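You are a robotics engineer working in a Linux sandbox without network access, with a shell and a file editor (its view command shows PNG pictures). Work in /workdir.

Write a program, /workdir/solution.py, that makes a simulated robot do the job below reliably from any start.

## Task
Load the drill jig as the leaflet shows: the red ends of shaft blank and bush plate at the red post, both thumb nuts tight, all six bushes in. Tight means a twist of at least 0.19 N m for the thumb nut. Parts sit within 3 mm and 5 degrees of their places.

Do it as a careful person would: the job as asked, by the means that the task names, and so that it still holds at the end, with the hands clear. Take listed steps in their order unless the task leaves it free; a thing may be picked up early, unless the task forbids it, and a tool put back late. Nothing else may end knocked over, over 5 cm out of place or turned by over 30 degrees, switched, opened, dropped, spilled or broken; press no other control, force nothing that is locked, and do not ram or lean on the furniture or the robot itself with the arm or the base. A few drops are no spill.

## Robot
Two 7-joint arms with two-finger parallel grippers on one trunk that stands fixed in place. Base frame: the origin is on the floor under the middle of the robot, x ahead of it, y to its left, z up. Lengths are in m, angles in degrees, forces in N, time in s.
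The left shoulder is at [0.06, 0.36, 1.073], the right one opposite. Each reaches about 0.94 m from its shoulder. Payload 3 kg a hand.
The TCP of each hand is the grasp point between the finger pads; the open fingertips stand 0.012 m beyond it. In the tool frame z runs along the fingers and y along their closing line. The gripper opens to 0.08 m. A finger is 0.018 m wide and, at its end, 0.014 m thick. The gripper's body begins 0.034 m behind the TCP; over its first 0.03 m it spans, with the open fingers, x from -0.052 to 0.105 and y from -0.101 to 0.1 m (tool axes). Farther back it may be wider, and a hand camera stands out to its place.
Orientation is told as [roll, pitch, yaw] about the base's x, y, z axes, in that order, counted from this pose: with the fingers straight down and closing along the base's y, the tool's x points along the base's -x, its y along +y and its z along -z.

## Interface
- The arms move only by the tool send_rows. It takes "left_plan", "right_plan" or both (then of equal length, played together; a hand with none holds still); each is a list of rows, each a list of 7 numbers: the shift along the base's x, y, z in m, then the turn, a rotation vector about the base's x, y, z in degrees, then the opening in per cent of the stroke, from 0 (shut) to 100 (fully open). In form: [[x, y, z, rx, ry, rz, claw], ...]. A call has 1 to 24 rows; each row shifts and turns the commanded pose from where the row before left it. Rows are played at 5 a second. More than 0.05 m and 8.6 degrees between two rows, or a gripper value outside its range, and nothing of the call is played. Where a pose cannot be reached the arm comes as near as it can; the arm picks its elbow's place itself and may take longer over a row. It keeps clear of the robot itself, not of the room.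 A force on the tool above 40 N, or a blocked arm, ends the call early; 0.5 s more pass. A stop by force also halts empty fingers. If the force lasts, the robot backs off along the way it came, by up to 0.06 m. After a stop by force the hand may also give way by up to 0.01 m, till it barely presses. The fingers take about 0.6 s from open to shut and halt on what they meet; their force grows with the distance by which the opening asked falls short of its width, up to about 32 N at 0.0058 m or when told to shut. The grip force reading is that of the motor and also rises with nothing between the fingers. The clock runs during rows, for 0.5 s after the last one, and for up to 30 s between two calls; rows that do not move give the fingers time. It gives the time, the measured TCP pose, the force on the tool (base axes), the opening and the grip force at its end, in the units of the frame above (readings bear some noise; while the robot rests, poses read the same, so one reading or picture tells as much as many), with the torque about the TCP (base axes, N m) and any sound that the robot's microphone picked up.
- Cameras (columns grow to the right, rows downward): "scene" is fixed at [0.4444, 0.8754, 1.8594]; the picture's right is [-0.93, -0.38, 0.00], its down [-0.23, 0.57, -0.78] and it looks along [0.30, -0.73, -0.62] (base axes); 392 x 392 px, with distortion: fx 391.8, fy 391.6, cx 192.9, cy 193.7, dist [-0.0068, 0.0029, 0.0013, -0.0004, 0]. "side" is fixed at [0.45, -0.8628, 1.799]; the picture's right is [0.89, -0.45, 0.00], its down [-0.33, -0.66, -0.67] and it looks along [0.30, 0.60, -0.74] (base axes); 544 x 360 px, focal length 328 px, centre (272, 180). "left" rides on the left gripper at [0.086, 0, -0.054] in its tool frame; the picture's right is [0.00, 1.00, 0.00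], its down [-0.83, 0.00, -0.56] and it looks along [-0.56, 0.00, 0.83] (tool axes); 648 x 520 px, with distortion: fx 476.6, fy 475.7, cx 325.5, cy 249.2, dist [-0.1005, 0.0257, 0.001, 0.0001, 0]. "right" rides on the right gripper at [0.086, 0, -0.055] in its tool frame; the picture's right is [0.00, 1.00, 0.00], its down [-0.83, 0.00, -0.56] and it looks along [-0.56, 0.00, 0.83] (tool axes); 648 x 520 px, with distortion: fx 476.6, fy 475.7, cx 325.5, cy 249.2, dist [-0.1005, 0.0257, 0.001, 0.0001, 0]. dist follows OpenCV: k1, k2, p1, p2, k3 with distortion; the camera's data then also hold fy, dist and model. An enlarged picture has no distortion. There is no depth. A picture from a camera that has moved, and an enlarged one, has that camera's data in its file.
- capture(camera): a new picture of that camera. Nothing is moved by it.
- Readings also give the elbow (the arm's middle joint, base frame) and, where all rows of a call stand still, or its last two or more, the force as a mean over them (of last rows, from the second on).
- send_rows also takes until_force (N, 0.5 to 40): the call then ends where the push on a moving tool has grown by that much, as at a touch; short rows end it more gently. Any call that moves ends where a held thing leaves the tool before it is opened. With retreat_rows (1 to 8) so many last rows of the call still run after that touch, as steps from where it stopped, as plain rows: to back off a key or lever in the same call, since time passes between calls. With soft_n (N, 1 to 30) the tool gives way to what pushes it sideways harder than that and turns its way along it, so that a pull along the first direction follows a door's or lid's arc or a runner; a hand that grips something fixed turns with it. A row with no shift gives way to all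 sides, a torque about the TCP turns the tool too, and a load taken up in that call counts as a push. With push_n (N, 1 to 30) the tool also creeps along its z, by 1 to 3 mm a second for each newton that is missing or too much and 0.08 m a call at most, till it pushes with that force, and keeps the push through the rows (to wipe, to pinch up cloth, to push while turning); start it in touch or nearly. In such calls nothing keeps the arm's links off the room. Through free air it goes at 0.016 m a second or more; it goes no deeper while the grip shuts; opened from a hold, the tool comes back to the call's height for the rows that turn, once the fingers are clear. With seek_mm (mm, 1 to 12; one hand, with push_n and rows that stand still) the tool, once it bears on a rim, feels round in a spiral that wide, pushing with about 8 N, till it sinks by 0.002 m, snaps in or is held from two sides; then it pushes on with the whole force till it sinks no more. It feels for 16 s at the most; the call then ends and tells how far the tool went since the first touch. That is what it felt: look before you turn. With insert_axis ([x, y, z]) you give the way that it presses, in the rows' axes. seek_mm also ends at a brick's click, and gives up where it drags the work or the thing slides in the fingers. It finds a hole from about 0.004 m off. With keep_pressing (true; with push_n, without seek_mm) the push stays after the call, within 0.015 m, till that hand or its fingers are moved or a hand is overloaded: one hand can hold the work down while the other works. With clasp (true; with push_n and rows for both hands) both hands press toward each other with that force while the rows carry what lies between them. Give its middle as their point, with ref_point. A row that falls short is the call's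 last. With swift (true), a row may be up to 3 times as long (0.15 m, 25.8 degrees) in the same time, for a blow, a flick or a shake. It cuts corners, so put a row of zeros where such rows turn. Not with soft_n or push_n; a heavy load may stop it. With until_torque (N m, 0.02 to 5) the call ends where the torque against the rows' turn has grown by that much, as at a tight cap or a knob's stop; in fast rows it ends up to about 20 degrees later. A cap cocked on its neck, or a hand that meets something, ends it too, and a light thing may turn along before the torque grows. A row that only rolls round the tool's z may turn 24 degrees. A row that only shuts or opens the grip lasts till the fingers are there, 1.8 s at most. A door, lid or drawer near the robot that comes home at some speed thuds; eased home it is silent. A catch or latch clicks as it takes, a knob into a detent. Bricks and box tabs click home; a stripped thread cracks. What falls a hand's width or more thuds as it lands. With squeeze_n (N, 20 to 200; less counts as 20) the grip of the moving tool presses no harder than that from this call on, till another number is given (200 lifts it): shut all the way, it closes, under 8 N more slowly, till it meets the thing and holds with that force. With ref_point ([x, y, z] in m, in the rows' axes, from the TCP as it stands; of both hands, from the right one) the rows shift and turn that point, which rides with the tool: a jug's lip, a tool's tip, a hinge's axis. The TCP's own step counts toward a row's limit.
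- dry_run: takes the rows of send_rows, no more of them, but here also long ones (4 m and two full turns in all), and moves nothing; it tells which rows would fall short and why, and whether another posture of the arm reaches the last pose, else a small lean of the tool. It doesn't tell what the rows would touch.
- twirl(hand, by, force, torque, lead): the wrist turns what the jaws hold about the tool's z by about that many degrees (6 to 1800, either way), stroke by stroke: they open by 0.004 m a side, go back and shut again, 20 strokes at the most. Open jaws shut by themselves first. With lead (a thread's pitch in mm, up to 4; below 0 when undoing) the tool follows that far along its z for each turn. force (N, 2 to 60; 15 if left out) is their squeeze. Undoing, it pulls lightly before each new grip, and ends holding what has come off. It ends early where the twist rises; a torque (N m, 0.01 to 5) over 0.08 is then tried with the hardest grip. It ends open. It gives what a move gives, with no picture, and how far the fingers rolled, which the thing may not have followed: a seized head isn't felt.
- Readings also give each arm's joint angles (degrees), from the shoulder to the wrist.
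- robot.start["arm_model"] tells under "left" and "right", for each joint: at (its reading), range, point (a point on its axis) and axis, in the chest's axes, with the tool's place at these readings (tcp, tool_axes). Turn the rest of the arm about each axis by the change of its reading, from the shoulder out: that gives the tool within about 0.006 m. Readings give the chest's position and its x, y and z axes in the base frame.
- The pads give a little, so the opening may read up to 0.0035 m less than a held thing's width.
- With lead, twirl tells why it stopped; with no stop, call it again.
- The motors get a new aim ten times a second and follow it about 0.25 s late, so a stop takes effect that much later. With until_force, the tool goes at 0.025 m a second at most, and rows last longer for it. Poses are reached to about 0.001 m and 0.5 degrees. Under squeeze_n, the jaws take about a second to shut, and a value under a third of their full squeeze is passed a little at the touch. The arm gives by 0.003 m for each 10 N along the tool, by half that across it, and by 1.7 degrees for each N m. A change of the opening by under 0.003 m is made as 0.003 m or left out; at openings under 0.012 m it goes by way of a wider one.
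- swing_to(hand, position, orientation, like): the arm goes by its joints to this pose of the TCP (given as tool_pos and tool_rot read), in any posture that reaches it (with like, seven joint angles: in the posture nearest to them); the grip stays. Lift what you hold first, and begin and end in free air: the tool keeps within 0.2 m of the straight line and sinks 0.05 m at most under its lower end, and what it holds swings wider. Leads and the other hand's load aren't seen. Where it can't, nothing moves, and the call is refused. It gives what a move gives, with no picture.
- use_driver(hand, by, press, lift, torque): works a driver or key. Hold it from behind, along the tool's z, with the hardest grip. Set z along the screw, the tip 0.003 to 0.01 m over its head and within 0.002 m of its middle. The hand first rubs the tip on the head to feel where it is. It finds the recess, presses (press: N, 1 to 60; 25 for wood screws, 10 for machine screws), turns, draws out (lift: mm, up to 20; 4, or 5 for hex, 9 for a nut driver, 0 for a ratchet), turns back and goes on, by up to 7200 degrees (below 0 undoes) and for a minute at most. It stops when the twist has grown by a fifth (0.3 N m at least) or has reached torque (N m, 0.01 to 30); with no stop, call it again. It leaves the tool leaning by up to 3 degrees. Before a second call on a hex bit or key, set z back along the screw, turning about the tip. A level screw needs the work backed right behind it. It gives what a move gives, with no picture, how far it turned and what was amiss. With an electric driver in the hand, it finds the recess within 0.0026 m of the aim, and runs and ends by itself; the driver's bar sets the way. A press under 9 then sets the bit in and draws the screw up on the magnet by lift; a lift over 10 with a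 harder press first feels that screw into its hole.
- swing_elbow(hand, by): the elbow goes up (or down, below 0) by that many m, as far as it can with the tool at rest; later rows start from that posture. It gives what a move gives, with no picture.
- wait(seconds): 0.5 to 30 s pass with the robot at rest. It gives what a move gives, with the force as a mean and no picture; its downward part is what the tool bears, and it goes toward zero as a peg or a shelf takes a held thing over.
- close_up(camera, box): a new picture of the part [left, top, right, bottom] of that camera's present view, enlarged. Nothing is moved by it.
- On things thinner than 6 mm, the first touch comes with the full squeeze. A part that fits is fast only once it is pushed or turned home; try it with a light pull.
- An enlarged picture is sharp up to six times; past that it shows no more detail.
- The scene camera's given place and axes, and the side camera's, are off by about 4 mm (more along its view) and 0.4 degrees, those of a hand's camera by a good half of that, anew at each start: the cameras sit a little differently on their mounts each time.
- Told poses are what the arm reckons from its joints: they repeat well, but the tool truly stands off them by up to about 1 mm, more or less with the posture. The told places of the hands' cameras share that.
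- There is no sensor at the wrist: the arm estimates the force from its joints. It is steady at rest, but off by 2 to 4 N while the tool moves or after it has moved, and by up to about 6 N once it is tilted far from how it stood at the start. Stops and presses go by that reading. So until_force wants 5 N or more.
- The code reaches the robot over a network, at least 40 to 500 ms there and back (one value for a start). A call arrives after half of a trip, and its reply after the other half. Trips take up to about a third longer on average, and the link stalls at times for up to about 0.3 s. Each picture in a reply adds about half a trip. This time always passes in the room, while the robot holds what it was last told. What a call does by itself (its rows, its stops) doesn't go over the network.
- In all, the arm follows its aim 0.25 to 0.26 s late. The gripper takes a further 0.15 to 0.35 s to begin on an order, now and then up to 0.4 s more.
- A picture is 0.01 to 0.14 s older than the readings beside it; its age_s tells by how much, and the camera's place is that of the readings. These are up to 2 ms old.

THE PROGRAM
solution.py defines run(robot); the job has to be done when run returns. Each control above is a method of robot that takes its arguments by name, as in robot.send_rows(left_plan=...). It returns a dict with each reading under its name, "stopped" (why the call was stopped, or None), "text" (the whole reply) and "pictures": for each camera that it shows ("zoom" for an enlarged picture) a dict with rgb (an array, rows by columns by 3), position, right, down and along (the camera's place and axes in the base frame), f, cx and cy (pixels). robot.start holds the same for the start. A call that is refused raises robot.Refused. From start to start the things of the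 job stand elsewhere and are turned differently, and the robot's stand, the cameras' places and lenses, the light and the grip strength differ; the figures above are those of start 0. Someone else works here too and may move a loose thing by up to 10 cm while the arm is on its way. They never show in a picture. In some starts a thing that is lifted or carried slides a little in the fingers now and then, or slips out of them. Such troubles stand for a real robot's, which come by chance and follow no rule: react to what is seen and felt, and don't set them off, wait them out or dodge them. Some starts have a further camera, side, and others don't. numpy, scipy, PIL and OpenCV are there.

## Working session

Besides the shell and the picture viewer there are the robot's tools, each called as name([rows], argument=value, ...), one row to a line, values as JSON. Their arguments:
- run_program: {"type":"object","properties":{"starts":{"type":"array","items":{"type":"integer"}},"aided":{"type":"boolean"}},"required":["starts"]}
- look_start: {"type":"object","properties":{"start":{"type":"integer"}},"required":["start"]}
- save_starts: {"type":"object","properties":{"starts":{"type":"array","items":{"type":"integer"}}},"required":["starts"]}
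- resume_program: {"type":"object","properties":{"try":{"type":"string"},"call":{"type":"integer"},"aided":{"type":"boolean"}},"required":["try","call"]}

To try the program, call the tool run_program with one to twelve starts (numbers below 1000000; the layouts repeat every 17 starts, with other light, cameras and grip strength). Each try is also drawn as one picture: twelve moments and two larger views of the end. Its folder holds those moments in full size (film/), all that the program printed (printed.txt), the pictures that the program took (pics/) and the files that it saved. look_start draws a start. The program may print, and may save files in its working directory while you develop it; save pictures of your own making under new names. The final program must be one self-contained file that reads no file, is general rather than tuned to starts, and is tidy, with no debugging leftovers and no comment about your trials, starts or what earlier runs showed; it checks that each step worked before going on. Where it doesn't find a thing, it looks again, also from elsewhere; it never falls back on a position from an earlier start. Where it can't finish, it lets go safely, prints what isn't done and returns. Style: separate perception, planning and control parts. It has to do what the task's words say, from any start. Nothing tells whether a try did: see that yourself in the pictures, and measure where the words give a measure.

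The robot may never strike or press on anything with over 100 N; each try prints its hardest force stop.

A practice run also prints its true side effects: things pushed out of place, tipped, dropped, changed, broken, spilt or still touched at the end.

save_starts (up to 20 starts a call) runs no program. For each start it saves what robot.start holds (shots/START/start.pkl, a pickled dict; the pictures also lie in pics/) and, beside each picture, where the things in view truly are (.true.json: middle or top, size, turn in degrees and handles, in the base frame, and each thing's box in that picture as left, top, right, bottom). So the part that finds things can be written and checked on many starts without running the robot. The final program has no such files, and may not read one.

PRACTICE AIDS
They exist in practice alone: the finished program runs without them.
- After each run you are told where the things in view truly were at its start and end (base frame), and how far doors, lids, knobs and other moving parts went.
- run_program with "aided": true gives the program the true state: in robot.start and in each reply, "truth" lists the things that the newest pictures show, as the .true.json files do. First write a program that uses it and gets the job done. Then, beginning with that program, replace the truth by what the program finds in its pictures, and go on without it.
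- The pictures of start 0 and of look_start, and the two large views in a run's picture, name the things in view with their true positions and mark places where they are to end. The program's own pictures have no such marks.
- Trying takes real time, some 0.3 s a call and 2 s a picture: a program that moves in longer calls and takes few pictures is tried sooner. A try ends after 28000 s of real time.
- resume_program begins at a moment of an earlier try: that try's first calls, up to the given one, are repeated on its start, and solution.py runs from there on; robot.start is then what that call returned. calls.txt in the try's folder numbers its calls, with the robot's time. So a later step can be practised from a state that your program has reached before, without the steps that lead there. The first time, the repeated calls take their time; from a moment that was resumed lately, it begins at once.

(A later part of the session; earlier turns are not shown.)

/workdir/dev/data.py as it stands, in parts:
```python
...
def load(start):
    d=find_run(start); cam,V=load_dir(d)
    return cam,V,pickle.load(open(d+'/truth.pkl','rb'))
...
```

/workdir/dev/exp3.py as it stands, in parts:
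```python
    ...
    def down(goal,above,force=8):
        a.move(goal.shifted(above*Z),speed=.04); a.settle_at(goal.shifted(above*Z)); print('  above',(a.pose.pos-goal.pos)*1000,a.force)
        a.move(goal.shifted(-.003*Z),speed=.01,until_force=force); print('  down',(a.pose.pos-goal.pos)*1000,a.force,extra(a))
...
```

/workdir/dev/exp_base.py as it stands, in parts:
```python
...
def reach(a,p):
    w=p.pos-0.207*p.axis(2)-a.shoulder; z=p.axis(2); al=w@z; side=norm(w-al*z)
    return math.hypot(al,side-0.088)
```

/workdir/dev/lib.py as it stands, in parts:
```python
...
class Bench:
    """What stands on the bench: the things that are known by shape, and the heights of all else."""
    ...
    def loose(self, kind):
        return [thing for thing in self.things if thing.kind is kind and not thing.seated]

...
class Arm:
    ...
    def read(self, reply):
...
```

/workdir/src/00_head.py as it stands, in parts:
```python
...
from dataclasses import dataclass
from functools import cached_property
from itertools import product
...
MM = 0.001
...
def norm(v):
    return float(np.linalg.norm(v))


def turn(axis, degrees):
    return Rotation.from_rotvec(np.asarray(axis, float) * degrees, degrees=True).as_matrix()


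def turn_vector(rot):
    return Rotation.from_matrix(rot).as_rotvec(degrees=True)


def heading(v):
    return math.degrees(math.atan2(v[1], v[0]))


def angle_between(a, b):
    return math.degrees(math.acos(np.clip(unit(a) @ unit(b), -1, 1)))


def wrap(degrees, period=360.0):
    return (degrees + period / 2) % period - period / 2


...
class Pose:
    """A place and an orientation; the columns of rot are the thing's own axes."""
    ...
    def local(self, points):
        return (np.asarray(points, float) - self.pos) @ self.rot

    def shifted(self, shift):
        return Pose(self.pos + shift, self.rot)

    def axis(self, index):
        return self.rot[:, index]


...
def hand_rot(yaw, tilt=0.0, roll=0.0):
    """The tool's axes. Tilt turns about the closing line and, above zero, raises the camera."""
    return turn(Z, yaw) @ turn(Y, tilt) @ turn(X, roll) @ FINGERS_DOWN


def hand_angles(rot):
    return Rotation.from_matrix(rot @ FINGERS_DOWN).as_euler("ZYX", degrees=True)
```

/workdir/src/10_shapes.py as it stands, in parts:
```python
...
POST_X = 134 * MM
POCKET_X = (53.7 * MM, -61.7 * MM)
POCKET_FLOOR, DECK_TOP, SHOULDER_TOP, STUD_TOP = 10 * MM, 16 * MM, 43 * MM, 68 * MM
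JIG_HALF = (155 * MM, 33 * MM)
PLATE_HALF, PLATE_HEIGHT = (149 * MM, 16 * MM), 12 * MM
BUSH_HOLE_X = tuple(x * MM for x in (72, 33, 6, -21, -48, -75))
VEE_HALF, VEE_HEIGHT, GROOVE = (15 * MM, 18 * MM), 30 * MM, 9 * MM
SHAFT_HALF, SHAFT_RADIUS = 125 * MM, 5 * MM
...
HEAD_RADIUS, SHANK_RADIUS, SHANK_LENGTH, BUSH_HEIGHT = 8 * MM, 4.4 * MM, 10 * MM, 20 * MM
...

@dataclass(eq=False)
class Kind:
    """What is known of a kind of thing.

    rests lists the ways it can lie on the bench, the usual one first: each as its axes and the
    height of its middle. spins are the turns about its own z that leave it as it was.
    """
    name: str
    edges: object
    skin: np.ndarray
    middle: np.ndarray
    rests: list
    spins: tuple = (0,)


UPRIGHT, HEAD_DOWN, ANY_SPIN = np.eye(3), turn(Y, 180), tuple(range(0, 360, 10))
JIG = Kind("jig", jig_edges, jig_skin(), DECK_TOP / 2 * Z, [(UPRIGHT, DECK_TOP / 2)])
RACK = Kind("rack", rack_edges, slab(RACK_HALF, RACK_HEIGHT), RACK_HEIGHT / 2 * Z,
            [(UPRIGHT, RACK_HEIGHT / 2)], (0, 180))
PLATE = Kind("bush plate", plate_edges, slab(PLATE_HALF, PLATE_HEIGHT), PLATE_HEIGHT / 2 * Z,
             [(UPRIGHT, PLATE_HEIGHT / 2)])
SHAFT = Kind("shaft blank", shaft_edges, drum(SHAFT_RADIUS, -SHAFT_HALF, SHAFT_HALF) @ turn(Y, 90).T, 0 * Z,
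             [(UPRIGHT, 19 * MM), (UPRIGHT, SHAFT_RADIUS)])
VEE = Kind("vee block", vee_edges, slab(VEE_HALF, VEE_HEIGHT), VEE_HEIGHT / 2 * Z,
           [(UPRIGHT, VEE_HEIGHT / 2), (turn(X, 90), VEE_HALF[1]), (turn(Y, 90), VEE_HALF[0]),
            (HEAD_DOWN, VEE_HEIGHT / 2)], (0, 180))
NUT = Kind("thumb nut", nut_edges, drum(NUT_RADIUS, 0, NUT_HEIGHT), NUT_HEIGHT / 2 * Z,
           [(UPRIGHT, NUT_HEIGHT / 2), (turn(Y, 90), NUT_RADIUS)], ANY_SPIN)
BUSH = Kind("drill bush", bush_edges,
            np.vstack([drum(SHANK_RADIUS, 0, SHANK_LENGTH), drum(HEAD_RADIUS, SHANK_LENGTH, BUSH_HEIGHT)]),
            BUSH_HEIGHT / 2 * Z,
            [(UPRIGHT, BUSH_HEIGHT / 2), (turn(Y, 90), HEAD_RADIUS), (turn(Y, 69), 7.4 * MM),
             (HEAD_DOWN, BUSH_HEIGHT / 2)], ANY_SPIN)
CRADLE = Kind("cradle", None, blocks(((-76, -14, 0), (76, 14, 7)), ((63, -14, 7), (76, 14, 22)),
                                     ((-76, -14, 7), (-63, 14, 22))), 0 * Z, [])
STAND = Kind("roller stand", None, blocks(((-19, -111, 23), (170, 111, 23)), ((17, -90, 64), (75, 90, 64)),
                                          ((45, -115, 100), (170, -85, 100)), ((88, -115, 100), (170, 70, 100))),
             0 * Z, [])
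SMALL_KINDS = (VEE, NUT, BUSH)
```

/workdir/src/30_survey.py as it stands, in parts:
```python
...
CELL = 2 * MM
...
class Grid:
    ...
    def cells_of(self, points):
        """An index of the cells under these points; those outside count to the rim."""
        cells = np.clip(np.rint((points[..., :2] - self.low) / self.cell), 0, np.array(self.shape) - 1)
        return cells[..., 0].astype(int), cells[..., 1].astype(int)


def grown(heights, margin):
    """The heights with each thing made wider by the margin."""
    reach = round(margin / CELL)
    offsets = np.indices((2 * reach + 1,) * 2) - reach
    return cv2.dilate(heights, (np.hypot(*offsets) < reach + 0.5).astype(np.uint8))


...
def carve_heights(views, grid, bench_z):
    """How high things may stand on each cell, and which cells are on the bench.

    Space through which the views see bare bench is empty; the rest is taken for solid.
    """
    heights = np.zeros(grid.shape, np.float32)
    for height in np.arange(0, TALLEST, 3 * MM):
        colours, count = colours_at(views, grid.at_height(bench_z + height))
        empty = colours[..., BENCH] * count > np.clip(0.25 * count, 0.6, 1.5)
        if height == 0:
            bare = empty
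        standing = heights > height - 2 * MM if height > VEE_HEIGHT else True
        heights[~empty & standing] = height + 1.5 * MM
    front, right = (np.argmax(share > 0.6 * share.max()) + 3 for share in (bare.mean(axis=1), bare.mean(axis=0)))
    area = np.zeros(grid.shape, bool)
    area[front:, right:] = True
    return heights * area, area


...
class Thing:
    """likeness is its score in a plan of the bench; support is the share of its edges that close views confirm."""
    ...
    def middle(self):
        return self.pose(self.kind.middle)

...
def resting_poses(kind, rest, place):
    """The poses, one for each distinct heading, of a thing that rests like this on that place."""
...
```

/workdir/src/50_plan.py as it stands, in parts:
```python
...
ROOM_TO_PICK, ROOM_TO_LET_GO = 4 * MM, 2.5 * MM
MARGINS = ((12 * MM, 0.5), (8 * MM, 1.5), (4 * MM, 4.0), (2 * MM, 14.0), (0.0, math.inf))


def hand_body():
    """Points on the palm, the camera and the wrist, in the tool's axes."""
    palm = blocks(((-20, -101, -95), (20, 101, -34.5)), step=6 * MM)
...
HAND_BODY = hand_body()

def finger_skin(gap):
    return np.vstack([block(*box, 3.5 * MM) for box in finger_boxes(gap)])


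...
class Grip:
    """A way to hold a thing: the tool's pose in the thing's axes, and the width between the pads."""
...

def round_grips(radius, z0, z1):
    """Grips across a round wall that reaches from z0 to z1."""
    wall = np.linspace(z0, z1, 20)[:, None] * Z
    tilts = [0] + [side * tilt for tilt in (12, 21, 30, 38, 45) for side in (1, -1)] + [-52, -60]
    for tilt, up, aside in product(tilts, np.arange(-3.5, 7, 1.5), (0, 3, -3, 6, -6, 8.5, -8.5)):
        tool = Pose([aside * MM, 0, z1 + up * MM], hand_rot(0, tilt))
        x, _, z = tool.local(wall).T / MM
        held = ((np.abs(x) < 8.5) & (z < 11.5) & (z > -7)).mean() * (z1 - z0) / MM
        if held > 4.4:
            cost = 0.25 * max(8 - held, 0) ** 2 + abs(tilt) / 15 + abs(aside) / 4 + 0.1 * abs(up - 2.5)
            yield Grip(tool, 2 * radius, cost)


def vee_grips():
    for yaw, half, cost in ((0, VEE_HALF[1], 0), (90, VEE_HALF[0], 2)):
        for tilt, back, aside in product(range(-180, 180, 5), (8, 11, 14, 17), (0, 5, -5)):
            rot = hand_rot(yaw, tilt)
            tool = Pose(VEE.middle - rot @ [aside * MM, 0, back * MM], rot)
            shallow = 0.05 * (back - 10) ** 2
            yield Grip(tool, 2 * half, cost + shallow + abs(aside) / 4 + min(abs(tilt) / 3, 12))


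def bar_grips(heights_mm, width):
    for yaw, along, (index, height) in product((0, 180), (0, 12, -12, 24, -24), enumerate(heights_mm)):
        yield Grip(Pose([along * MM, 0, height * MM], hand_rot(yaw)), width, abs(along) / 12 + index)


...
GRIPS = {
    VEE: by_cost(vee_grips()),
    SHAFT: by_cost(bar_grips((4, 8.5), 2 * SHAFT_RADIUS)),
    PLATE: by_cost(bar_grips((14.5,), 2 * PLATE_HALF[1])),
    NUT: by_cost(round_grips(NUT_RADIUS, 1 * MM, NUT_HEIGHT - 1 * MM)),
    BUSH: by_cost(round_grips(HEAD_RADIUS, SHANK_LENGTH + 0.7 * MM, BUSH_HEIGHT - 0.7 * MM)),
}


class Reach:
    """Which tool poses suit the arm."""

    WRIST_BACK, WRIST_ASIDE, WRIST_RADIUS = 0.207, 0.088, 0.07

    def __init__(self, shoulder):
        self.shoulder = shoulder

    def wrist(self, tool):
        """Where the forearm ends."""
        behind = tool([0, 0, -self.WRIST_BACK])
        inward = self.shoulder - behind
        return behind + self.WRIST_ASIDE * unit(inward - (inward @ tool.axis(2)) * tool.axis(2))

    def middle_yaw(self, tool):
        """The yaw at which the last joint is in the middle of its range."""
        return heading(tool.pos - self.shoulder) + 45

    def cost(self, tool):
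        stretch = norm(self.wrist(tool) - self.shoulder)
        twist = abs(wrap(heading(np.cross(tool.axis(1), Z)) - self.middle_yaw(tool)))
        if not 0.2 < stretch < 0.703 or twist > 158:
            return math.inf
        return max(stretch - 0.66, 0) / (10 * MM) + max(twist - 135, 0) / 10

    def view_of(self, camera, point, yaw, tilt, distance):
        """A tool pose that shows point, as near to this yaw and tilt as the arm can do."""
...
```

resume_program(try="008_start0", call=103, aided=true)

```text
start 0: the program ran to its end; ended at 628 s after 105 calls; force stops 0; side effects: none; picture: runs/016_start0/film.png
truly, at the start (base frame, m): vee block middle [0.543, -0.488, 0.815], turned -9.0 degrees; vee block middle [0.632, -0.508, 0.815], turned -13.0 degrees; shaft blank middle [0.474, -0.23, 0.819], turned 90.0 degrees; bush plate middle [0.541, -0.266, 0.806], turned -85.0 degrees; drill bush middle [0.534, 0.01, 0.815], turned -90.0 degrees; drill bush middle [0.489, -0.054, 0.81], turned 127.0 degrees; drill bush middle [0.609, 0.091, 0.81], turned 49.0 degrees; drill bush middle [0.57, -0.026, 0.815], turned -90.0 degrees; drill bush middle [0.662, -0.018, 0.81], turned 115.0 degrees; drill bush middle [0.697, -0.103, 0.81], turned 103.0 degrees; thumb nut middle [0.444, -0.014, 0.807], turned 17.0 degrees; thumb nut middle [0.467, -0.471, 0.807], turned -99.0 degrees; green plug middle [0.463, 0.121, 0.806], turned -180.0 degrees; red plug middle [0.494, 0.126, 0.806], turned 0.0 degrees; blue plug middle [0.521, 0.121, 0.806], turned -180.0 degrees; yellow plug middle [0.55, 0.126, 0.806], turned -180.0 degrees
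truly, at the end (base frame, m): vee block middle [0.622, -0.168, 0.825], turned 90.0 degrees; bush plate middle [0.622, -0.23, 0.849], turned -90.0 degrees; drill bush middle [0.534, 0.01, 0.815], turned -90.0 degrees; drill bush middle [0.489, -0.054, 0.81], turned 127.0 degrees; drill bush middle [0.609, 0.091, 0.81], turned 49.0 degrees; drill bush middle [0.57, -0.026, 0.815], turned -90.0 degrees; drill bush middle [0.662, -0.018, 0.81], turned 115.0 degrees; drill bush middle [0.697, -0.103, 0.81], turned 103.0 degrees; thumb nut middle [0.622, -0.096, 0.862], turned 75.0 degrees; thumb nut middle [0.467, -0.471, 0.807], turned -99.0 degrees; reject crate middle [0.82, -0.09, 0.837], turned -90.0 degrees; yellow plug middle [0.55, 0.126, 0.806], turned -180.0 degrees; blue plug middle [0.521, 0.121, 0.806], turned -180.0 degrees; red plug middle [0.494, 0.126, 0.806], turned 0.0 degrees; green plug middle [0.463, 0.121, 0.806], turned -180.0 degrees; right bench drawer middle [0.593, 0.07, 0.652], slid to 0.0 (shut 0.0, open 0.34)
truly, parts that move: right bench drawer slides from 0 (shut) to 340 (open) mm: 0 at the start, 0 to 0 on the way, 0 at the end
0.15 2 turned 36 (0.863, 54.0) (0.863, 19.0) stopped in row 19 (right hand): the torque grew by the amount asked; t
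0.2 2 turned 40 (0.863, 19.0) (0.863, -21.0) 
0.25 2 turned 14 (0.863, -21.0) (0.863, -35.0) stopped in row 8 (right hand): the torque grew by the amount asked; th
0.15 4 turned 36 (0.863, -35.0) (0.863, -71.0) stopped in row 10 (right hand): the torque grew by the amount asked; t
0.2 4 turned 80 (0.863, -71.0) (0.863, -151.0) 
0.25 4 turned 80 (0.863, -151.0) (0.862, 128.0) 
5 4 turned 80 (0.862, 128.0) (0.862, 83.0) 
5 4 turned 80 (0.862, 83.0) (0.862, 82.0) 
5 4 turned 80 (0.862, 82.0) (0.862, 81.0) 
0.2 2 turned 3 (0.862, 81.0) (0.862, 81.0) stopped in row 3 (right hand): the torque grew by the amount asked; th
0.2 4 turned 4 (0.862, 81.0) (0.862, 81.0) stopped in row 3 (right hand): the torque grew by the amount asked; th
0.25 2 turned 5 (0.862, 81.0) (0.862, 81.0) stopped in row 4 (right hand): the torque grew by the amount asked; th
0.25 4 turned 4 (0.862, 81.0) (0.862, 81.0) stopped in row 3 (right hand): the torque grew by the amount asked; th
0.3 2 turned 6 (0.862, 81.0) (0.862, 81.0) stopped in row 4 (right hand): the torque grew by the amount asked; th
0.3 4 turned 4 (0.862, 81.0) (0.862, 81.0) stopped in row 3 (right hand): the torque grew by the amount asked; th
0.35 2 turned 6 (0.862, 81.0) (0.862, 81.0) stopped in row 4 (right hand): the torque grew by the amount asked; th
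0.35 4 turned 36 (0.862, 81.0) (0.862, 81.0) stopped in row 11 (right hand): the torque grew by the amount asked; t
0.4 2 turned 7 (0.862, 81.0) (0.862, 80.0) stopped in row 5 (right hand): the torque grew by the amount asked; th
0.4 4 turned 23 (0.862, 80.0) (0.862, 80.0) stopped in row 8 (right hand): the torque grew by the amount asked; th
0.5 2 turned 39 (0.862, 80.0) (0.862, 79.0) 
0.5 4 turned 80 (0.862, 79.0) (0.862, 78.0) 
0.6 2 turned 40 (0.862, 78.0) (0.862, 77.0) 
0.6 4 turned 80 (0.862, 77.0) (0.862, 77.0) 
twirl 0.2 [(0.862, 76.0)] ['fingers rolled: 15.0', 'strokes: 2', 'stopped: the twist at the wrist rose to the torque asked for']
twirl 0.3 [(0.862, 76.0)] ['fingers rolled: 1.0', 'strokes: 2', 'stopped: the twist at the wrist rose to the torque asked for']
twirl 0.4 [(0.862, 76.0)] ['fingers rolled: 22.0', 'strokes: 2', 'stopped: the twist at the wrist rose to the torque asked for']
twirl 0.5 [(0.862, 75.0)] ['fingers rolled: 120.0', 'strokes: 2']
```

```bash
cd /workdir && python3 - <<'EOF'
import re
p='src/50_plan.py'; s=open(p).read()
a=s.index('def round_grips'); b=s.index('def vee_grips')
s=s[:a]+'''def round_grips(radius, z0, z1):
    """Grips across a round wall that reaches from z0 to z1."""
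    wall = np.linspace(z0, z1, 20)[:, None] * Z
    tilts = [0] + [side * tilt for tilt in (12, 21, 30, 38, 45, 52, 69, 90, 135, 180) for side in (1, -1)]
    for tilt, back, aside in product(tilts, np.arange(2, 13, 1.5), (0, 3, -3, 6, -6, 8.5, -8.5)):
        rot = hand_rot(0, tilt)
        tool = Pose(wall.mean(axis=0) - rot @ [aside * MM, 0, back * MM], rot)
        x, _, z = tool.local(wall).T / MM
        held = ((np.abs(x) < 8.6) & (z < 11.6)).mean() * (z1 - z0) / MM
        if held > 4.2:
            cost = 0.25 * max(8 - held, 0) ** 2 + min(abs(tilt) / 15, 3) + abs(aside) / 4 + 0.1 * abs(back - 6.5)
            yield Grip(tool, 2 * radius, cost)


'''+s[b:]
s=s.replace("bar_grips((4, 8.5), 2 * SHAFT_RADIUS)","bar_grips((4, 6.5, 8.5), 2 * SHAFT_RADIUS)")
s=s.replace('''BUSH_HEIGHT - 0.7 * MM)),
}
''','''BUSH_HEIGHT - 0.7 * MM)),
}
TURNING_GRIPS = [grip for grip in GRIPS[NUT] if grip.tool.rot[2, 2] < -0.999 and abs(grip.tool.pos[0]) < 1 * MM]


@dataclass(eq=False)
class Step:
    """A step of the leaflet.

    seats are in the jig's axes, in the order to fill them. A thing first meets the jig at entry
    over its seat, is pushed in with push newtons, and may be let go any of shorts over its seat.
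    """
    kind: Kind
    seats: list
    grips: list
    entry: float
    push: float
    shorts: tuple = (0.0,)


STEPS = [
    Step(VEE, [Pose([x, 0, POCKET_FLOOR]) for x in POCKET_X], GRIPS[VEE], DECK_TOP - POCKET_FLOOR, 10),
    Step(SHAFT, [Pose([0, 0, SHAFT_LEVEL])], GRIPS[SHAFT], GROOVE - 2 * MM, 7),
    Step(PLATE, [Pose([0, 0, SHOULDER_TOP])], GRIPS[PLATE], STUD_TOP - SHOULDER_TOP, 15),
    Step(NUT, [Pose([x, 0, PLATE_TOP]) for x in (POST_X, -POST_X)], TURNING_GRIPS, STUD_TOP - PLATE_TOP, 8,
         (THREAD_LENGTH,)),
    Step(BUSH, [Pose([x, 0, PLATE_TOP - SHANK_LENGTH]) for x in BUSH_HOLE_X], GRIPS[BUSH], SHANK_LENGTH, 10,
         (0.0, 2 * MM, 4 * MM)),
]
''')
a=s.index('@dataclass(eq=False)\nclass Transfer')
s=s[:a]+'''@dataclass(eq=False)
class Transfer:
    """A thing's way from source to target; both poses are spun to suit the grip.

    seat is the step's seat that target stands for, or None for a place on the bench.
    """
    grip: Grip
    source: Pose
    target: Pose
    seat: Pose
    short: float
    cost: float

    @property
    def pick(self):
        return self.source @ self.grip.tool


class Planner:
    """Plans for one thing among the others as they now stand."""

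    def __init__(self, bench, reach, thing=None):
        self.bench, self.reach, self.thing = bench, reach, thing
        heights = bench.heights(without=thing)
        self.tops = np.stack([bench.z + grown(heights, margin) for margin, _ in MARGINS], axis=-1)
        self.known_holds = {}

    def headroom(self, points):
        """For each margin, how far the lowest of these points is over what lies under it."""
        return (points[:, 2:] - self.tops[self.bench.grid.cells_of(points)]).min(axis=0)

    def cost_of(self, tool, gap):
        """How awkward a tool pose is; infinite if it is out of reach or touches something."""
        cost = self.reach.cost(tool)
        for skin, least in ((finger_skin(gap), 0.9 * MM), (HAND_BODY, BODY_HEADROOM)):
            if cost < math.inf:
                tight = self.headroom(tool(skin)) < least
                cost += sum(penalty for (_, penalty), is_tight in zip(MARGINS, tight) if is_tight)
        if cost < math.inf and self.headroom(self.reach.wrist(tool)[None])[0] < self.reach.WRIST_RADIUS:
            return math.inf
        return cost

    def holds(self, pose, grip, room, lift=0.0):
        """The spins of a pose at which the hand has room for this grip: cost, spun pose and tool pose."""
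        key = pose, grip, room, lift
        if key not in self.known_holds:
            self.known_holds[key] = []
            for spin in self.thing.kind.spins:
                spun = Pose(pose.pos, pose.rot @ spin_about_z(spin))
                tool = (spun @ grip.tool).shifted(lift * Z)
                if abs(tool.rot[2, 1]) < 0.08 and tool.rot[2, 2] < -0.55:
                    cost = self.cost_of(tool, grip.width + 2 * room) + lean_cost(tool)
                    self.known_holds[key] += [(cost, spun, tool)] * (cost < math.inf)
        return self.known_holds[key]

    def transfer(self, source, goals, grips, below, avoid=()):
        """The cheapest way from source to one of the goals that costs less than below, or None.

        A goal is a cost, a pose, how far over it the thing is let go, and the seat that it is.
        avoid lists tool poses that have failed before.
        """
        best = None
        for grip in grips:
            if grip.cost >= below:
                break
            picks = [(cost + grip.cost + 10 * sum(are_alike(tool, other) for other in avoid), spun, tool)
                     for cost, spun, tool in self.holds(source, grip, ROOM_TO_PICK)]
            cheapest = min((pick[0] for pick in picks), default=math.inf)
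            for goal_cost, pose, short, seat in goals:
                if cheapest + goal_cost >= below:
                    continue
                for pick, place in product(picks, self.holds(pose, grip, ROOM_TO_LET_GO, short)):
                    twist = abs(wrap(heading(pick[2].axis(1)) - heading(place[2].axis(1))))
                    cost = pick[0] + place[0] + goal_cost + twist / 360
                    if cost < below:
                        below, best = cost, Transfer(grip, pick[1], place[1], seat, short, cost)
        return best

    def free_spots(self, count=4):
        """Places on the bench that have the most room round them."""
        bench, spots = self.bench, []
        room = ndimage.distance_transform_edt((self.tops[..., -1] < bench.z + 3 * MM) & bench.area) * CELL
        away = np.linalg.norm(bench.grid.places - self.thing.middle[:2], axis=2)
        merit = np.minimum(room, 0.06) - 0.04 * away
        while len(spots) < count:
            place = bench.grid.places[np.unravel_index(merit.argmax(), merit.shape)]
            merit[np.linalg.norm(bench.grid.places - place, axis=2) < 0.06] = -1
            spots.append(np.array([*place, bench.z]))
        return spots

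    def detour(self, step, goals, avoid):
        """A transfer to a free spot, from which the thing can go on or where it lies less upside down."""
        kind, source = self.thing.kind, self.thing.pose
        for rest in sorted(kind.rests, key=lambda rest: abs(rest[0][2, 2] - source.rot[2, 2])):
            for spot in self.free_spots():
                ways = []
                for pose in resting_poses(kind, rest, spot):
                    first = self.transfer(source, [(0.0, pose, 0.0, None)], GRIPS[kind], WORST_COST, avoid)
                    onward = first and self.transfer(pose, goals, step.grips, EASY_COST)
                    if onward or first and pose.rot[2, 2] > source.rot[2, 2] + 0.7:
                        ways.append((first.cost + (onward.cost if onward else WORST_COST), first))
                if ways:
                    return min(ways, key=lambda way: way[0])[1]
        return None

    def next_move(self, step, seats, avoid=()):
        """The thing's way to one of the seats or, where that is too awkward, to a better place to start from."""
        goals = [(0.3 * rank + (short - step.shorts[0]) / MM, self.bench.jig.pose @ seat, short, seat)
                 for rank, seat in enumerate(seats) for short in step.shorts]
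        direct = self.transfer(self.thing.pose, goals, step.grips, WORST_COST, avoid)
        if direct and direct.cost < EASY_COST:
            return direct
        detour = self.detour(step, goals, avoid)
        return detour if detour and not (direct and direct.cost < detour.cost + 8) else direct

    def safe_height(self, tools, skin):
        """The least height of the tool at which a skin clears everything at all of these poses."""
        return max(tool.pos[2] - self.headroom(tool(skin))[0] for tool in tools) + TRAVEL_HEADROOM


def lean_cost(tool):
    return max(angle_between(tool.axis(2), -Z) - 35, 0) / 10


def are_alike(a, b):
    return norm(a.pos - b.pos) < 8 * MM and norm(turn_vector(a.rot @ b.rot.T)) < 25


'''
s=s.replace('''(0.0, math.inf))
''','''(0.0, math.inf))
BODY_HEADROOM = np.array([8, 6, 4, 2.5, 1.5]) * MM
TRAVEL_HEADROOM = 12 * MM
EASY_COST, WORST_COST = 16.0, 45.0
''')
s=s.replace("def finger_skin(gap):","@cache\ndef finger_skin(gap):")
open(p,'w').write(s)

p='src/00_head.py'; s=open(p).read()
s=s.replace("from functools import cached_property","from functools import cache, cached_property")
s=s.replace('''def turn_vector(rot):''','''@cache
def spin_about_z(degrees):
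    return turn(Z, degrees)


def turn_vector(rot):''')
open(p,'w').write(s)

p='src/10_shapes.py'; s=open(p).read()
s=s.replace("JIG_HALF =","SHAFT_LEVEL, PLATE_TOP = 38.1 * MM, 55 * MM\nTHREAD_LENGTH, THREAD_PITCH = 8 * MM, 1.25 * MM\nJIG_HALF =",1)
s=s.replace("(72, 33, 6, -21, -48, -75)","(-75, -48, -21, 6, 33, 72)")
open(p,'w').write(s)

p='src/30_survey.py'; s=open(p).read()
s=s.replace('''    area[front:, right:] = True
    return heights * area, area''','''    area[front:, right:] = True
    near_rim = ~ndimage.binary_erosion(area, iterations=15, border_value=1)
    return heights * (area & ~(near_rim & bare)), area''')
open(p,'w').write(s)
EOF
python3 build.py; cd dev; cat > p2.py <<'EOF'
from util import *; import sys,time,pickle
KINDS={k.name:k for k in (JIG,RACK,PLATE,SHAFT,VEE,NUT,BUSH,CRADLE,STAND)}
def bench(s):
    d=pickle.load(open(f'/workdir/dev/bench{s}.pkl','rb'))
    b=Bench(Thing(JIG,Pose(*d['jig']),1,seated=True),d['z']); b.clutter=d['clutter']; b.area=d['area']
    b.things+=[Thing(KINDS[n],Pose(p,r),1) for n,p,r in d['things']]
    return b
R=Reach(np.array([.06,-.36,1.073]))
def desc(t):
    if t is None: return 'NONE'
    return 'c%.1f g%.1f seat %s sh%.0f pick %s place %s tool %s'%(t.cost,t.grip.cost,t.seat and round(t.seat.pos[0]*1000),t.short*1000,np.round(hand_angles(t.pick.rot))[:2],np.round(hand_angles((t.target@t.grip.tool).rot))[:2],np.round(t.grip.tool.pos*1000,1)[::2])
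def run(s):
    b=bench(s); J=b.jig.pose
    for step in STEPS:
        seats=list(step.seats)
        for th in sorted(b.loose(step.kind),key=lambda t:t.pose.rot[2,2]):
            for k in range(3):
                t0=time.time(); t=Planner(b,R,th).next_move(step,seats)
                if t is None or t.cost>float(sys.argv[1]) or k or t.seat is None or time.time()-t0>5: print(f'{s} {step.kind.name:11s} at {np.round((th.middle-J.pos)*1000)} up {th.pose.rot[2,2]:.2f} {desc(t)} {time.time()-t0:.1f}s',flush=True)
                if t is None: break
                th.pose=t.target
                if t.seat: th.seated=True; seats.remove(t.seat); break
if __name__=='__main__':
    for s in map(int,sys.argv[2:]): run(s)
EOF
(python3 p1.py 17 18 19 20 21 22 23 24 25 >a.txt 2>&1 & python3 p1.py 26 27 28 29 30 31 32 33 > b.txt 2>&1; wait); (timeout 400 python3 p2.py 7 17 18 19 20 21 22 23 24 >a.txt 2>&1 & timeout 400 python3 p2.py 7 25 26 27 28 29 30 31 32 33 > b.txt 2>&1; wait); cat a.txt b.txt
```

```text
17 drill bush  at [ 75. 127.  11.] up 1.00 c25.2 g3.2 seat -75 sh0 pick [-180.   12.] place [180.  12.] tool [-3.9 25.5] 3.7s
18 drill bush  at [-32. 174.   8.] up 0.36 NONE 0.5s
18 drill bush  at [ 60. 294.  11.] up 1.00 c11.3 g5.4 seat -48 sh0 pick [170.  12.] place [100.  12.] tool [-3.6 27. ] 3.5s
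19 vee block   at [ 58. -19.  15.] up 1.00 c8.8 g6.1 seat -62 sh0 pick [52. -5.] place [ 0. -5.] tool [-0.  31.9] 0.1s
19 drill bush  at [ 37. 175.  10.] up 1.00 c7.5 g3.2 seat 6 sh0 pick [ 20. -12.] place [ 20. -12.] tool [ 3.9 25.5] 3.8s
20 vee block   at [61. 12. 16.] up 1.00 c23.4 g10.7 seat 54 sh0 pick [ 64. -15.] place [  0. -15.] tool [-0.  30.1] 0.6s
20 drill bush  at [ 24. 246.   7.] up 0.00 NONE 0.5s
20 drill bush  at [ 30. 175.   8.] up 0.00 NONE 0.5s
20 drill bush  at [ 72. 286.  11.] up 1.00 c10.1 g5.9 seat -48 sh0 pick [-180.   12.] place [110.  12.] tool [-6.3 26.1] 4.3s
21 vee block   at [  74. -137.   16.] up 1.00 c31.8 g5.7 seat -62 sh0 pick [38.  0.] place [-0.  0.] tool [-0. 32.] 0.9s
21 bush plate  at [-106.   20.    7.] up 1.00 NONE 0.0s
21 drill bush  at [-80. 274.   8.] up 0.00 c3.2 g3.0 seat None sh0 pick [91.  0.] place [180.   0.] tool [-6.5 15. ] 7.2s
21 drill bush  at [-144.  284.    9.] up 0.00 c6.5 g4.2 seat -75 sh0 pick [180.  45.] place [ 60. -45.] tool [-8.8 19.6] 1.2s
21 drill bush  at [-49. 168.   8.] up 0.36 c25.3 g5.3 seat None sh0 pick [85. 21.] place [60. 21.] tool [11.  9.] 3.9s
21 drill bush  at [ -84. -188.    8.] up 0.36 c3.4 g2.7 seat -21 sh0 pick [ 60. -31.] place [120.  38.] tool [ 4.9 21.3] 0.3s
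22 drill bush  at [67. 69. 11.] up 1.00 c11.4 g4.7 seat 72 sh0 pick [  0. -12.] place [ 50. -12.] tool [-5.2 25.1] 4.2s
22 drill bush  at [ 47. 321.  11.] up 1.00 c23.2 g0.9 seat -48 sh0 pick [-20.   0.] place [80.  0.] tool [-3. 23.] 6.3s
23 vee block   at [ 75. -72.  16.] up 1.00 c13.1 g10.4 seat 54 sh0 pick [-11. -20.] place [ 90. -20.] tool [-10.5  29.3] 0.2s
23 drill bush  at [-11. 173.  11.] up 1.00 c7.3 g1.0 seat 72 sh2 pick [90. 12.] place [90. 12.] tool [ 1.7 22.8] 2.8s
24 drill bush  at [-23. 344.  10.] up 1.00 c4.4 g3.8 seat 33 sh0 pick [100. -21.] place [100. -21.] tool [ 2.2 26. ] 5.1s
24 drill bush  at [ 43. 286.  10.] up 1.00 c6.6 g4.6 seat 72 sh0 pick [-160.   38.] place [120.  38.] tool [ 1.1 26.2] 7.1s
25 drill bush  at [-25. 169.  11.] up 1.00 c27.4 g6.5 seat -21 sh0 pick [120.  38.] place [120.  38.] tool [ 2.  27.4] 3.5s
25 drill bush  at [ 10. 172.  11.] up 1.00 c14.3 g5.7 seat None sh0 pick [120.  38.] place [120.  38.] tool [ 9.1 21.8] 4.2s
25 drill bush  at [-94. 128.  11.] up 1.00 c0.8 g0.2 seat -48 sh0 pick [130.   0.] place [100.   0.] tool [ 0. 23.] 0.2s
27 drill bush  at [69. 56. 11.] up 1.00 c9.6 g2.5 seat 33 sh0 pick [-170.   12.] place [-170.   12.] tool [-1.  24.9] 4.0s
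28 drill bush  at [ 73. 325.  11.] up 1.00 c15.2 g4.7 seat -21 sh0 pick [170.  12.] place [170.  12.] tool [ 5.2 25.1] 2.9s
28 drill bush  at [-11. 171.  11.] up 1.00 c7.8 g3.8 seat 6 sh0 pick [90. 21.] place [90. 21.] tool [-2.2 26. ] 3.6s
29 drill bush  at [ 71. 154.  11.] up 1.00 c24.2 g3.9 seat -21 sh0 pick [ -0. -12.] place [  0. -12.] tool [-2.3 25.8] 4.2s
29 drill bush  at [  8. 233.  11.] up 1.00 c19.8 g9.0 seat 33 sh0 pick [170.  45.] place [-90.  45.] tool [ 1.8 28.8] 3.8s
30 drill bush  at [ 18. 203.   8.] up 0.36 c24.7 g3.9 seat None sh0 pick [ 0. 17.] place [120.  17.] tool [-8.2 17.6] 10.1s
30 drill bush  at [-92. 128.   8.] up 0.36 c6.9 g4.5 seat -75 sh2 pick [120.  39.] place [120. -30.] tool [-5.5 24.5] 5.3s
30 drill bush  at [ 38. 340.  11.] up 1.00 c34.3 g7.0 seat -21 sh0 pick [-130.   52.] place [-170.   52.] tool [ 5.  26.5] 5.1s
31 drill bush  at [-89. 165.   8.] up 0.00 c17.3 g9.0 seat None sh0 pick [93.  0.] place [-30.   0.] tool [11.   6.5] 5.2s
31 drill bush  at [-94. 128.   9.] up 0.00 c11.7 g5.5 seat -75 sh4 pick [150.  38.] place [ 60. -52.] tool [-8.7 21.8] 2.8s
31 drill bush  at [  0. 175.   8.] up 0.00 NONE 0.5s
31 drill bush  at [ 36. 309.  12.] up 1.00 c10.0 g1.7 seat -21 sh0 pick [-20.   0.] place [-20.   0.] tool [ 3.  24.5] 5.8s
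32 drill bush  at [ 39. 333.  11.] up 1.00 NONE 4.6s
32 drill bush  at [ 45. 292.  11.] up 1.00 c7.4 g3.2 seat -48 sh0 pick [160.  12.] place [100.  12.] tool [-3.9 25.5] 5.3s
33 vee block   at [  60. -197.   15.] up 1.00 c12.6 g9.4 seat 54 sh0 pick [136.  15.] place [180.  15.] tool [ 0.  31.4] 0.2s
33 drill bush  at [ 33. 321.  11.] up 1.00 c28.8 g3.1 seat -21 sh4 pick [-140.   38.] place [-170.   38.] tool [ 5.8 22.5] 6.5s
```

```bash
cd /workdir/dev && cat > p3.py <<'EOF'
from p2 import *
def loaded(s):
    b=bench(s)
    for step in STEPS[:4]:
        for th,seat in zip(b.loose(step.kind),step.seats): th.pose=b.jig.pose@seat; th.seated=True
    return b
for a in sys.argv[1:]:
    s,x,y=map(int,a.split(',')); b=loaded(s); J=b.jig.pose
    th=min(b.loose(BUSH),key=lambda t:norm((t.middle-J.pos)[:2]-np.array([x,y])*MM))
    P=Planner(b,R,th); out=[]
    print(a,'axis',th.pose.axis(2),'mid',(th.middle-J.pos)*1000,'z0',(b.z-J.pos[2])*1000)
    for g in GRIPS[BUSH]:
        for spin in BUSH.spins:
            tool=Pose(th.pose.pos,th.pose.rot@spin_about_z(spin))@g.tool
            if abs(tool.rot[2,1])<.08 and tool.rot[2,2]<-.55:
                r=[]
                for skin in (finger_skin(g.width+.008),HAND_BODY):
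                    p=tool(skin); h=p[:,2]-P.tops[b.grid.cells_of(p)][:,-1]; i=h.argmin(); r.append((h[i]*1000,skin[i]*1000,(p[i]-J.pos)*1000))
                out.append((min(r[0][0],r[1][0])-(100 if R.cost(tool)==math.inf else 0),hand_angles(tool.rot),g,r))
    out.sort(key=lambda o:-o[0])
    for o in out[:4]: print('  %.1f'%o[0],np.round(o[1][:2]),'g%.1f'%o[2].cost,*[f'{r[0]:.1f} {np.round(r[1])}@{np.round(r[2])}' for r in o[3]])
EOF
python3 p3.py 18,-32,174 20,24,246 20,30,175 31,0,175 32,39,333 30,18,203
```

```text
18,-32,174 axis [0.25 0.9  0.36] mid [-32.43 173.55   8.03] z0 0.6000000000000449
  -2.1 [74. 31.] g8.1 -2.1 [-9. 24.  2.]@[-53. 187.  13.] 15.7 [-53. -11. -45.]@[ -3. 237.  31.]
  -2.5 [74. 39.] g7.5 -2.5 [-9. 21.  2.]@[-50. 187.  13.] 6.5 [-53. -11. -45.]@[ -3. 240.  22.]
  -3.4 [74. 31.] g8.2 -3.4 [-9. 27.  2.]@[-57. 188.  12.] 14.4 [-53. -11. -45.]@[ -3. 237.  30.]
  -3.4 [74. 24.] g8.7 -3.4 [-9. 27.  5.]@[-57. 187.  12.] 23.9 [-20. -71. -34.]@[ 45. 185.  44.]
20,24,246 axis [ 1.   -0.07  0.  ] mid [ 23.76 246.2    7.46] z0 0.6000000000000449
  -2.0 [-4.  0.] g9.0 5.9 [-9. 12. 12.]@[ 47. 256.   6.] -2.0 [  14. -101.  -34.]@[ 16. 145.  53.]
  -3.5 [-4.  0.] g8.8 4.4 [-9. 12. 12.]@[ 47. 256.   5.] -3.5 [  14. -101.  -34.]@[ 16. 145.  51.]
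  -5.0 [-4.  0.] g8.7 2.9 [-9. 12. 12.]@[ 47. 256.   3.] -5.0 [  14. -101.  -34.]@[ 16. 145.  50.]
  -6.5 [-4.  0.] g8.5 1.4 [-9. 12. 12.]@[ 47. 256.   2.] -6.5 [  14. -101.  -34.]@[ 16. 145.  48.]
20,30,175 axis [0.11 0.99 0.  ] mid [ 30.38 174.56   8.04] z0 0.6000000000000449
  -23.6 [84.  0.] g3.5 6.4 [-9. 12. 12.]@[ 21. 190.   7.] -23.6 [ -20. -101.  -34.]@[134. 188.  54.]
  -23.6 [84.  0.] g4.2 6.4 [-9. 12. 12.]@[ 21. 193.   7.] -23.6 [ -20. -101.  -34.]@[134. 191.  54.]
  -23.6 [84.  0.] g4.2 6.4 [-9. 12. 12.]@[ 20. 187.   7.] -23.6 [ -20. -101.  -34.]@[133. 185.  54.]
  -23.6 [84.  0.] g5.3 6.4 [-9. 12. 12.]@[ 21. 196.   7.] -23.6 [ -20. -101.  -34.]@[134. 194.  54.]
31,0,175 axis [-0.01  1.    0.  ] mid [  0.4  174.9    8.31] z0 0.6000000000000449
  -23.3 [91.  0.] g3.5 -8.0 [-9. 12. 12.]@[-11. 189.   7.] -23.3 [ -20. -101.  -34.]@[101. 201.  54.]
  -23.3 [91.  0.] g4.2 -8.0 [-9. 12. 12.]@[-11. 192.   7.] -23.3 [ -20. -101.  -34.]@[101. 204.  54.]
  -23.3 [91.  0.] g4.2 6.7 [-9. 12. 12.]@[-11. 186.   7.] -23.3 [ -20. -101.  -34.]@[101. 198.  54.]
  -23.3 [91.  0.] g5.3 -8.0 [-9. 12. 12.]@[-11. 195.   7.] -23.3 [ -20. -101.  -34.]@[101. 207.  54.]
32,39,333 axis [0. 0. 1.] mid [ 38.5  332.82  11.15] z0 0.6000000000000449
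  -1.2 [160.   0.] g4.6 13.7 [10. 31. -8.]@[ 43. 298.  35.] -1.2 [ 95. -13. -49.]@[138. 311.  76.]
  -1.2 [160.   0.] g5.2 13.7 [10. 28. -8.]@[ 46. 300.  35.] -1.2 [ 95. -13. -49.]@[140. 310.  76.]
  -2.7 [160.   0.] g2.4 12.2 [10. 31. -8.]@[ 43. 298.  34.] -2.7 [ 95. -13. -49.]@[138. 311.  74.]
  -2.7 [160.   0.] g3.0 12.2 [10. 28. -8.]@[ 46. 300.  34.] -2.7 [ 95. -13. -49.]@[140. 310.  74.]
30,18,203 axis [0.93 0.01 0.36] mid [ 17.99 203.01   8.3 ] z0 0.6000000000000449
  0.1 [ 0. 17.] g3.0 1.5 [-9. 12. 12.]@[ 30. 215.   2.] 0.1 [  20. -101.  -34.]@[ 16. 102.  55.]
  -1.1 [ 0. 17.] g5.5 5.8 [-9. 12. 12.]@[ 31. 215.   6.] -1.1 [-53.  11. -74.]@[ 98. 214.  76.]
  -1.3 [ 0. 17.] g3.1 0.1 [-9. 12. 12.]@[ 29. 215.   1.] -1.3 [  20. -101.  -34.]@[ 16. 102.  54.]
  -2.5 [ 0. 17.] g3.3 4.4 [-9. 12. 12.]@[ 31. 215.   5.] -2.5 [-53.  11. -74.]@[ 98. 214.  75.]
```

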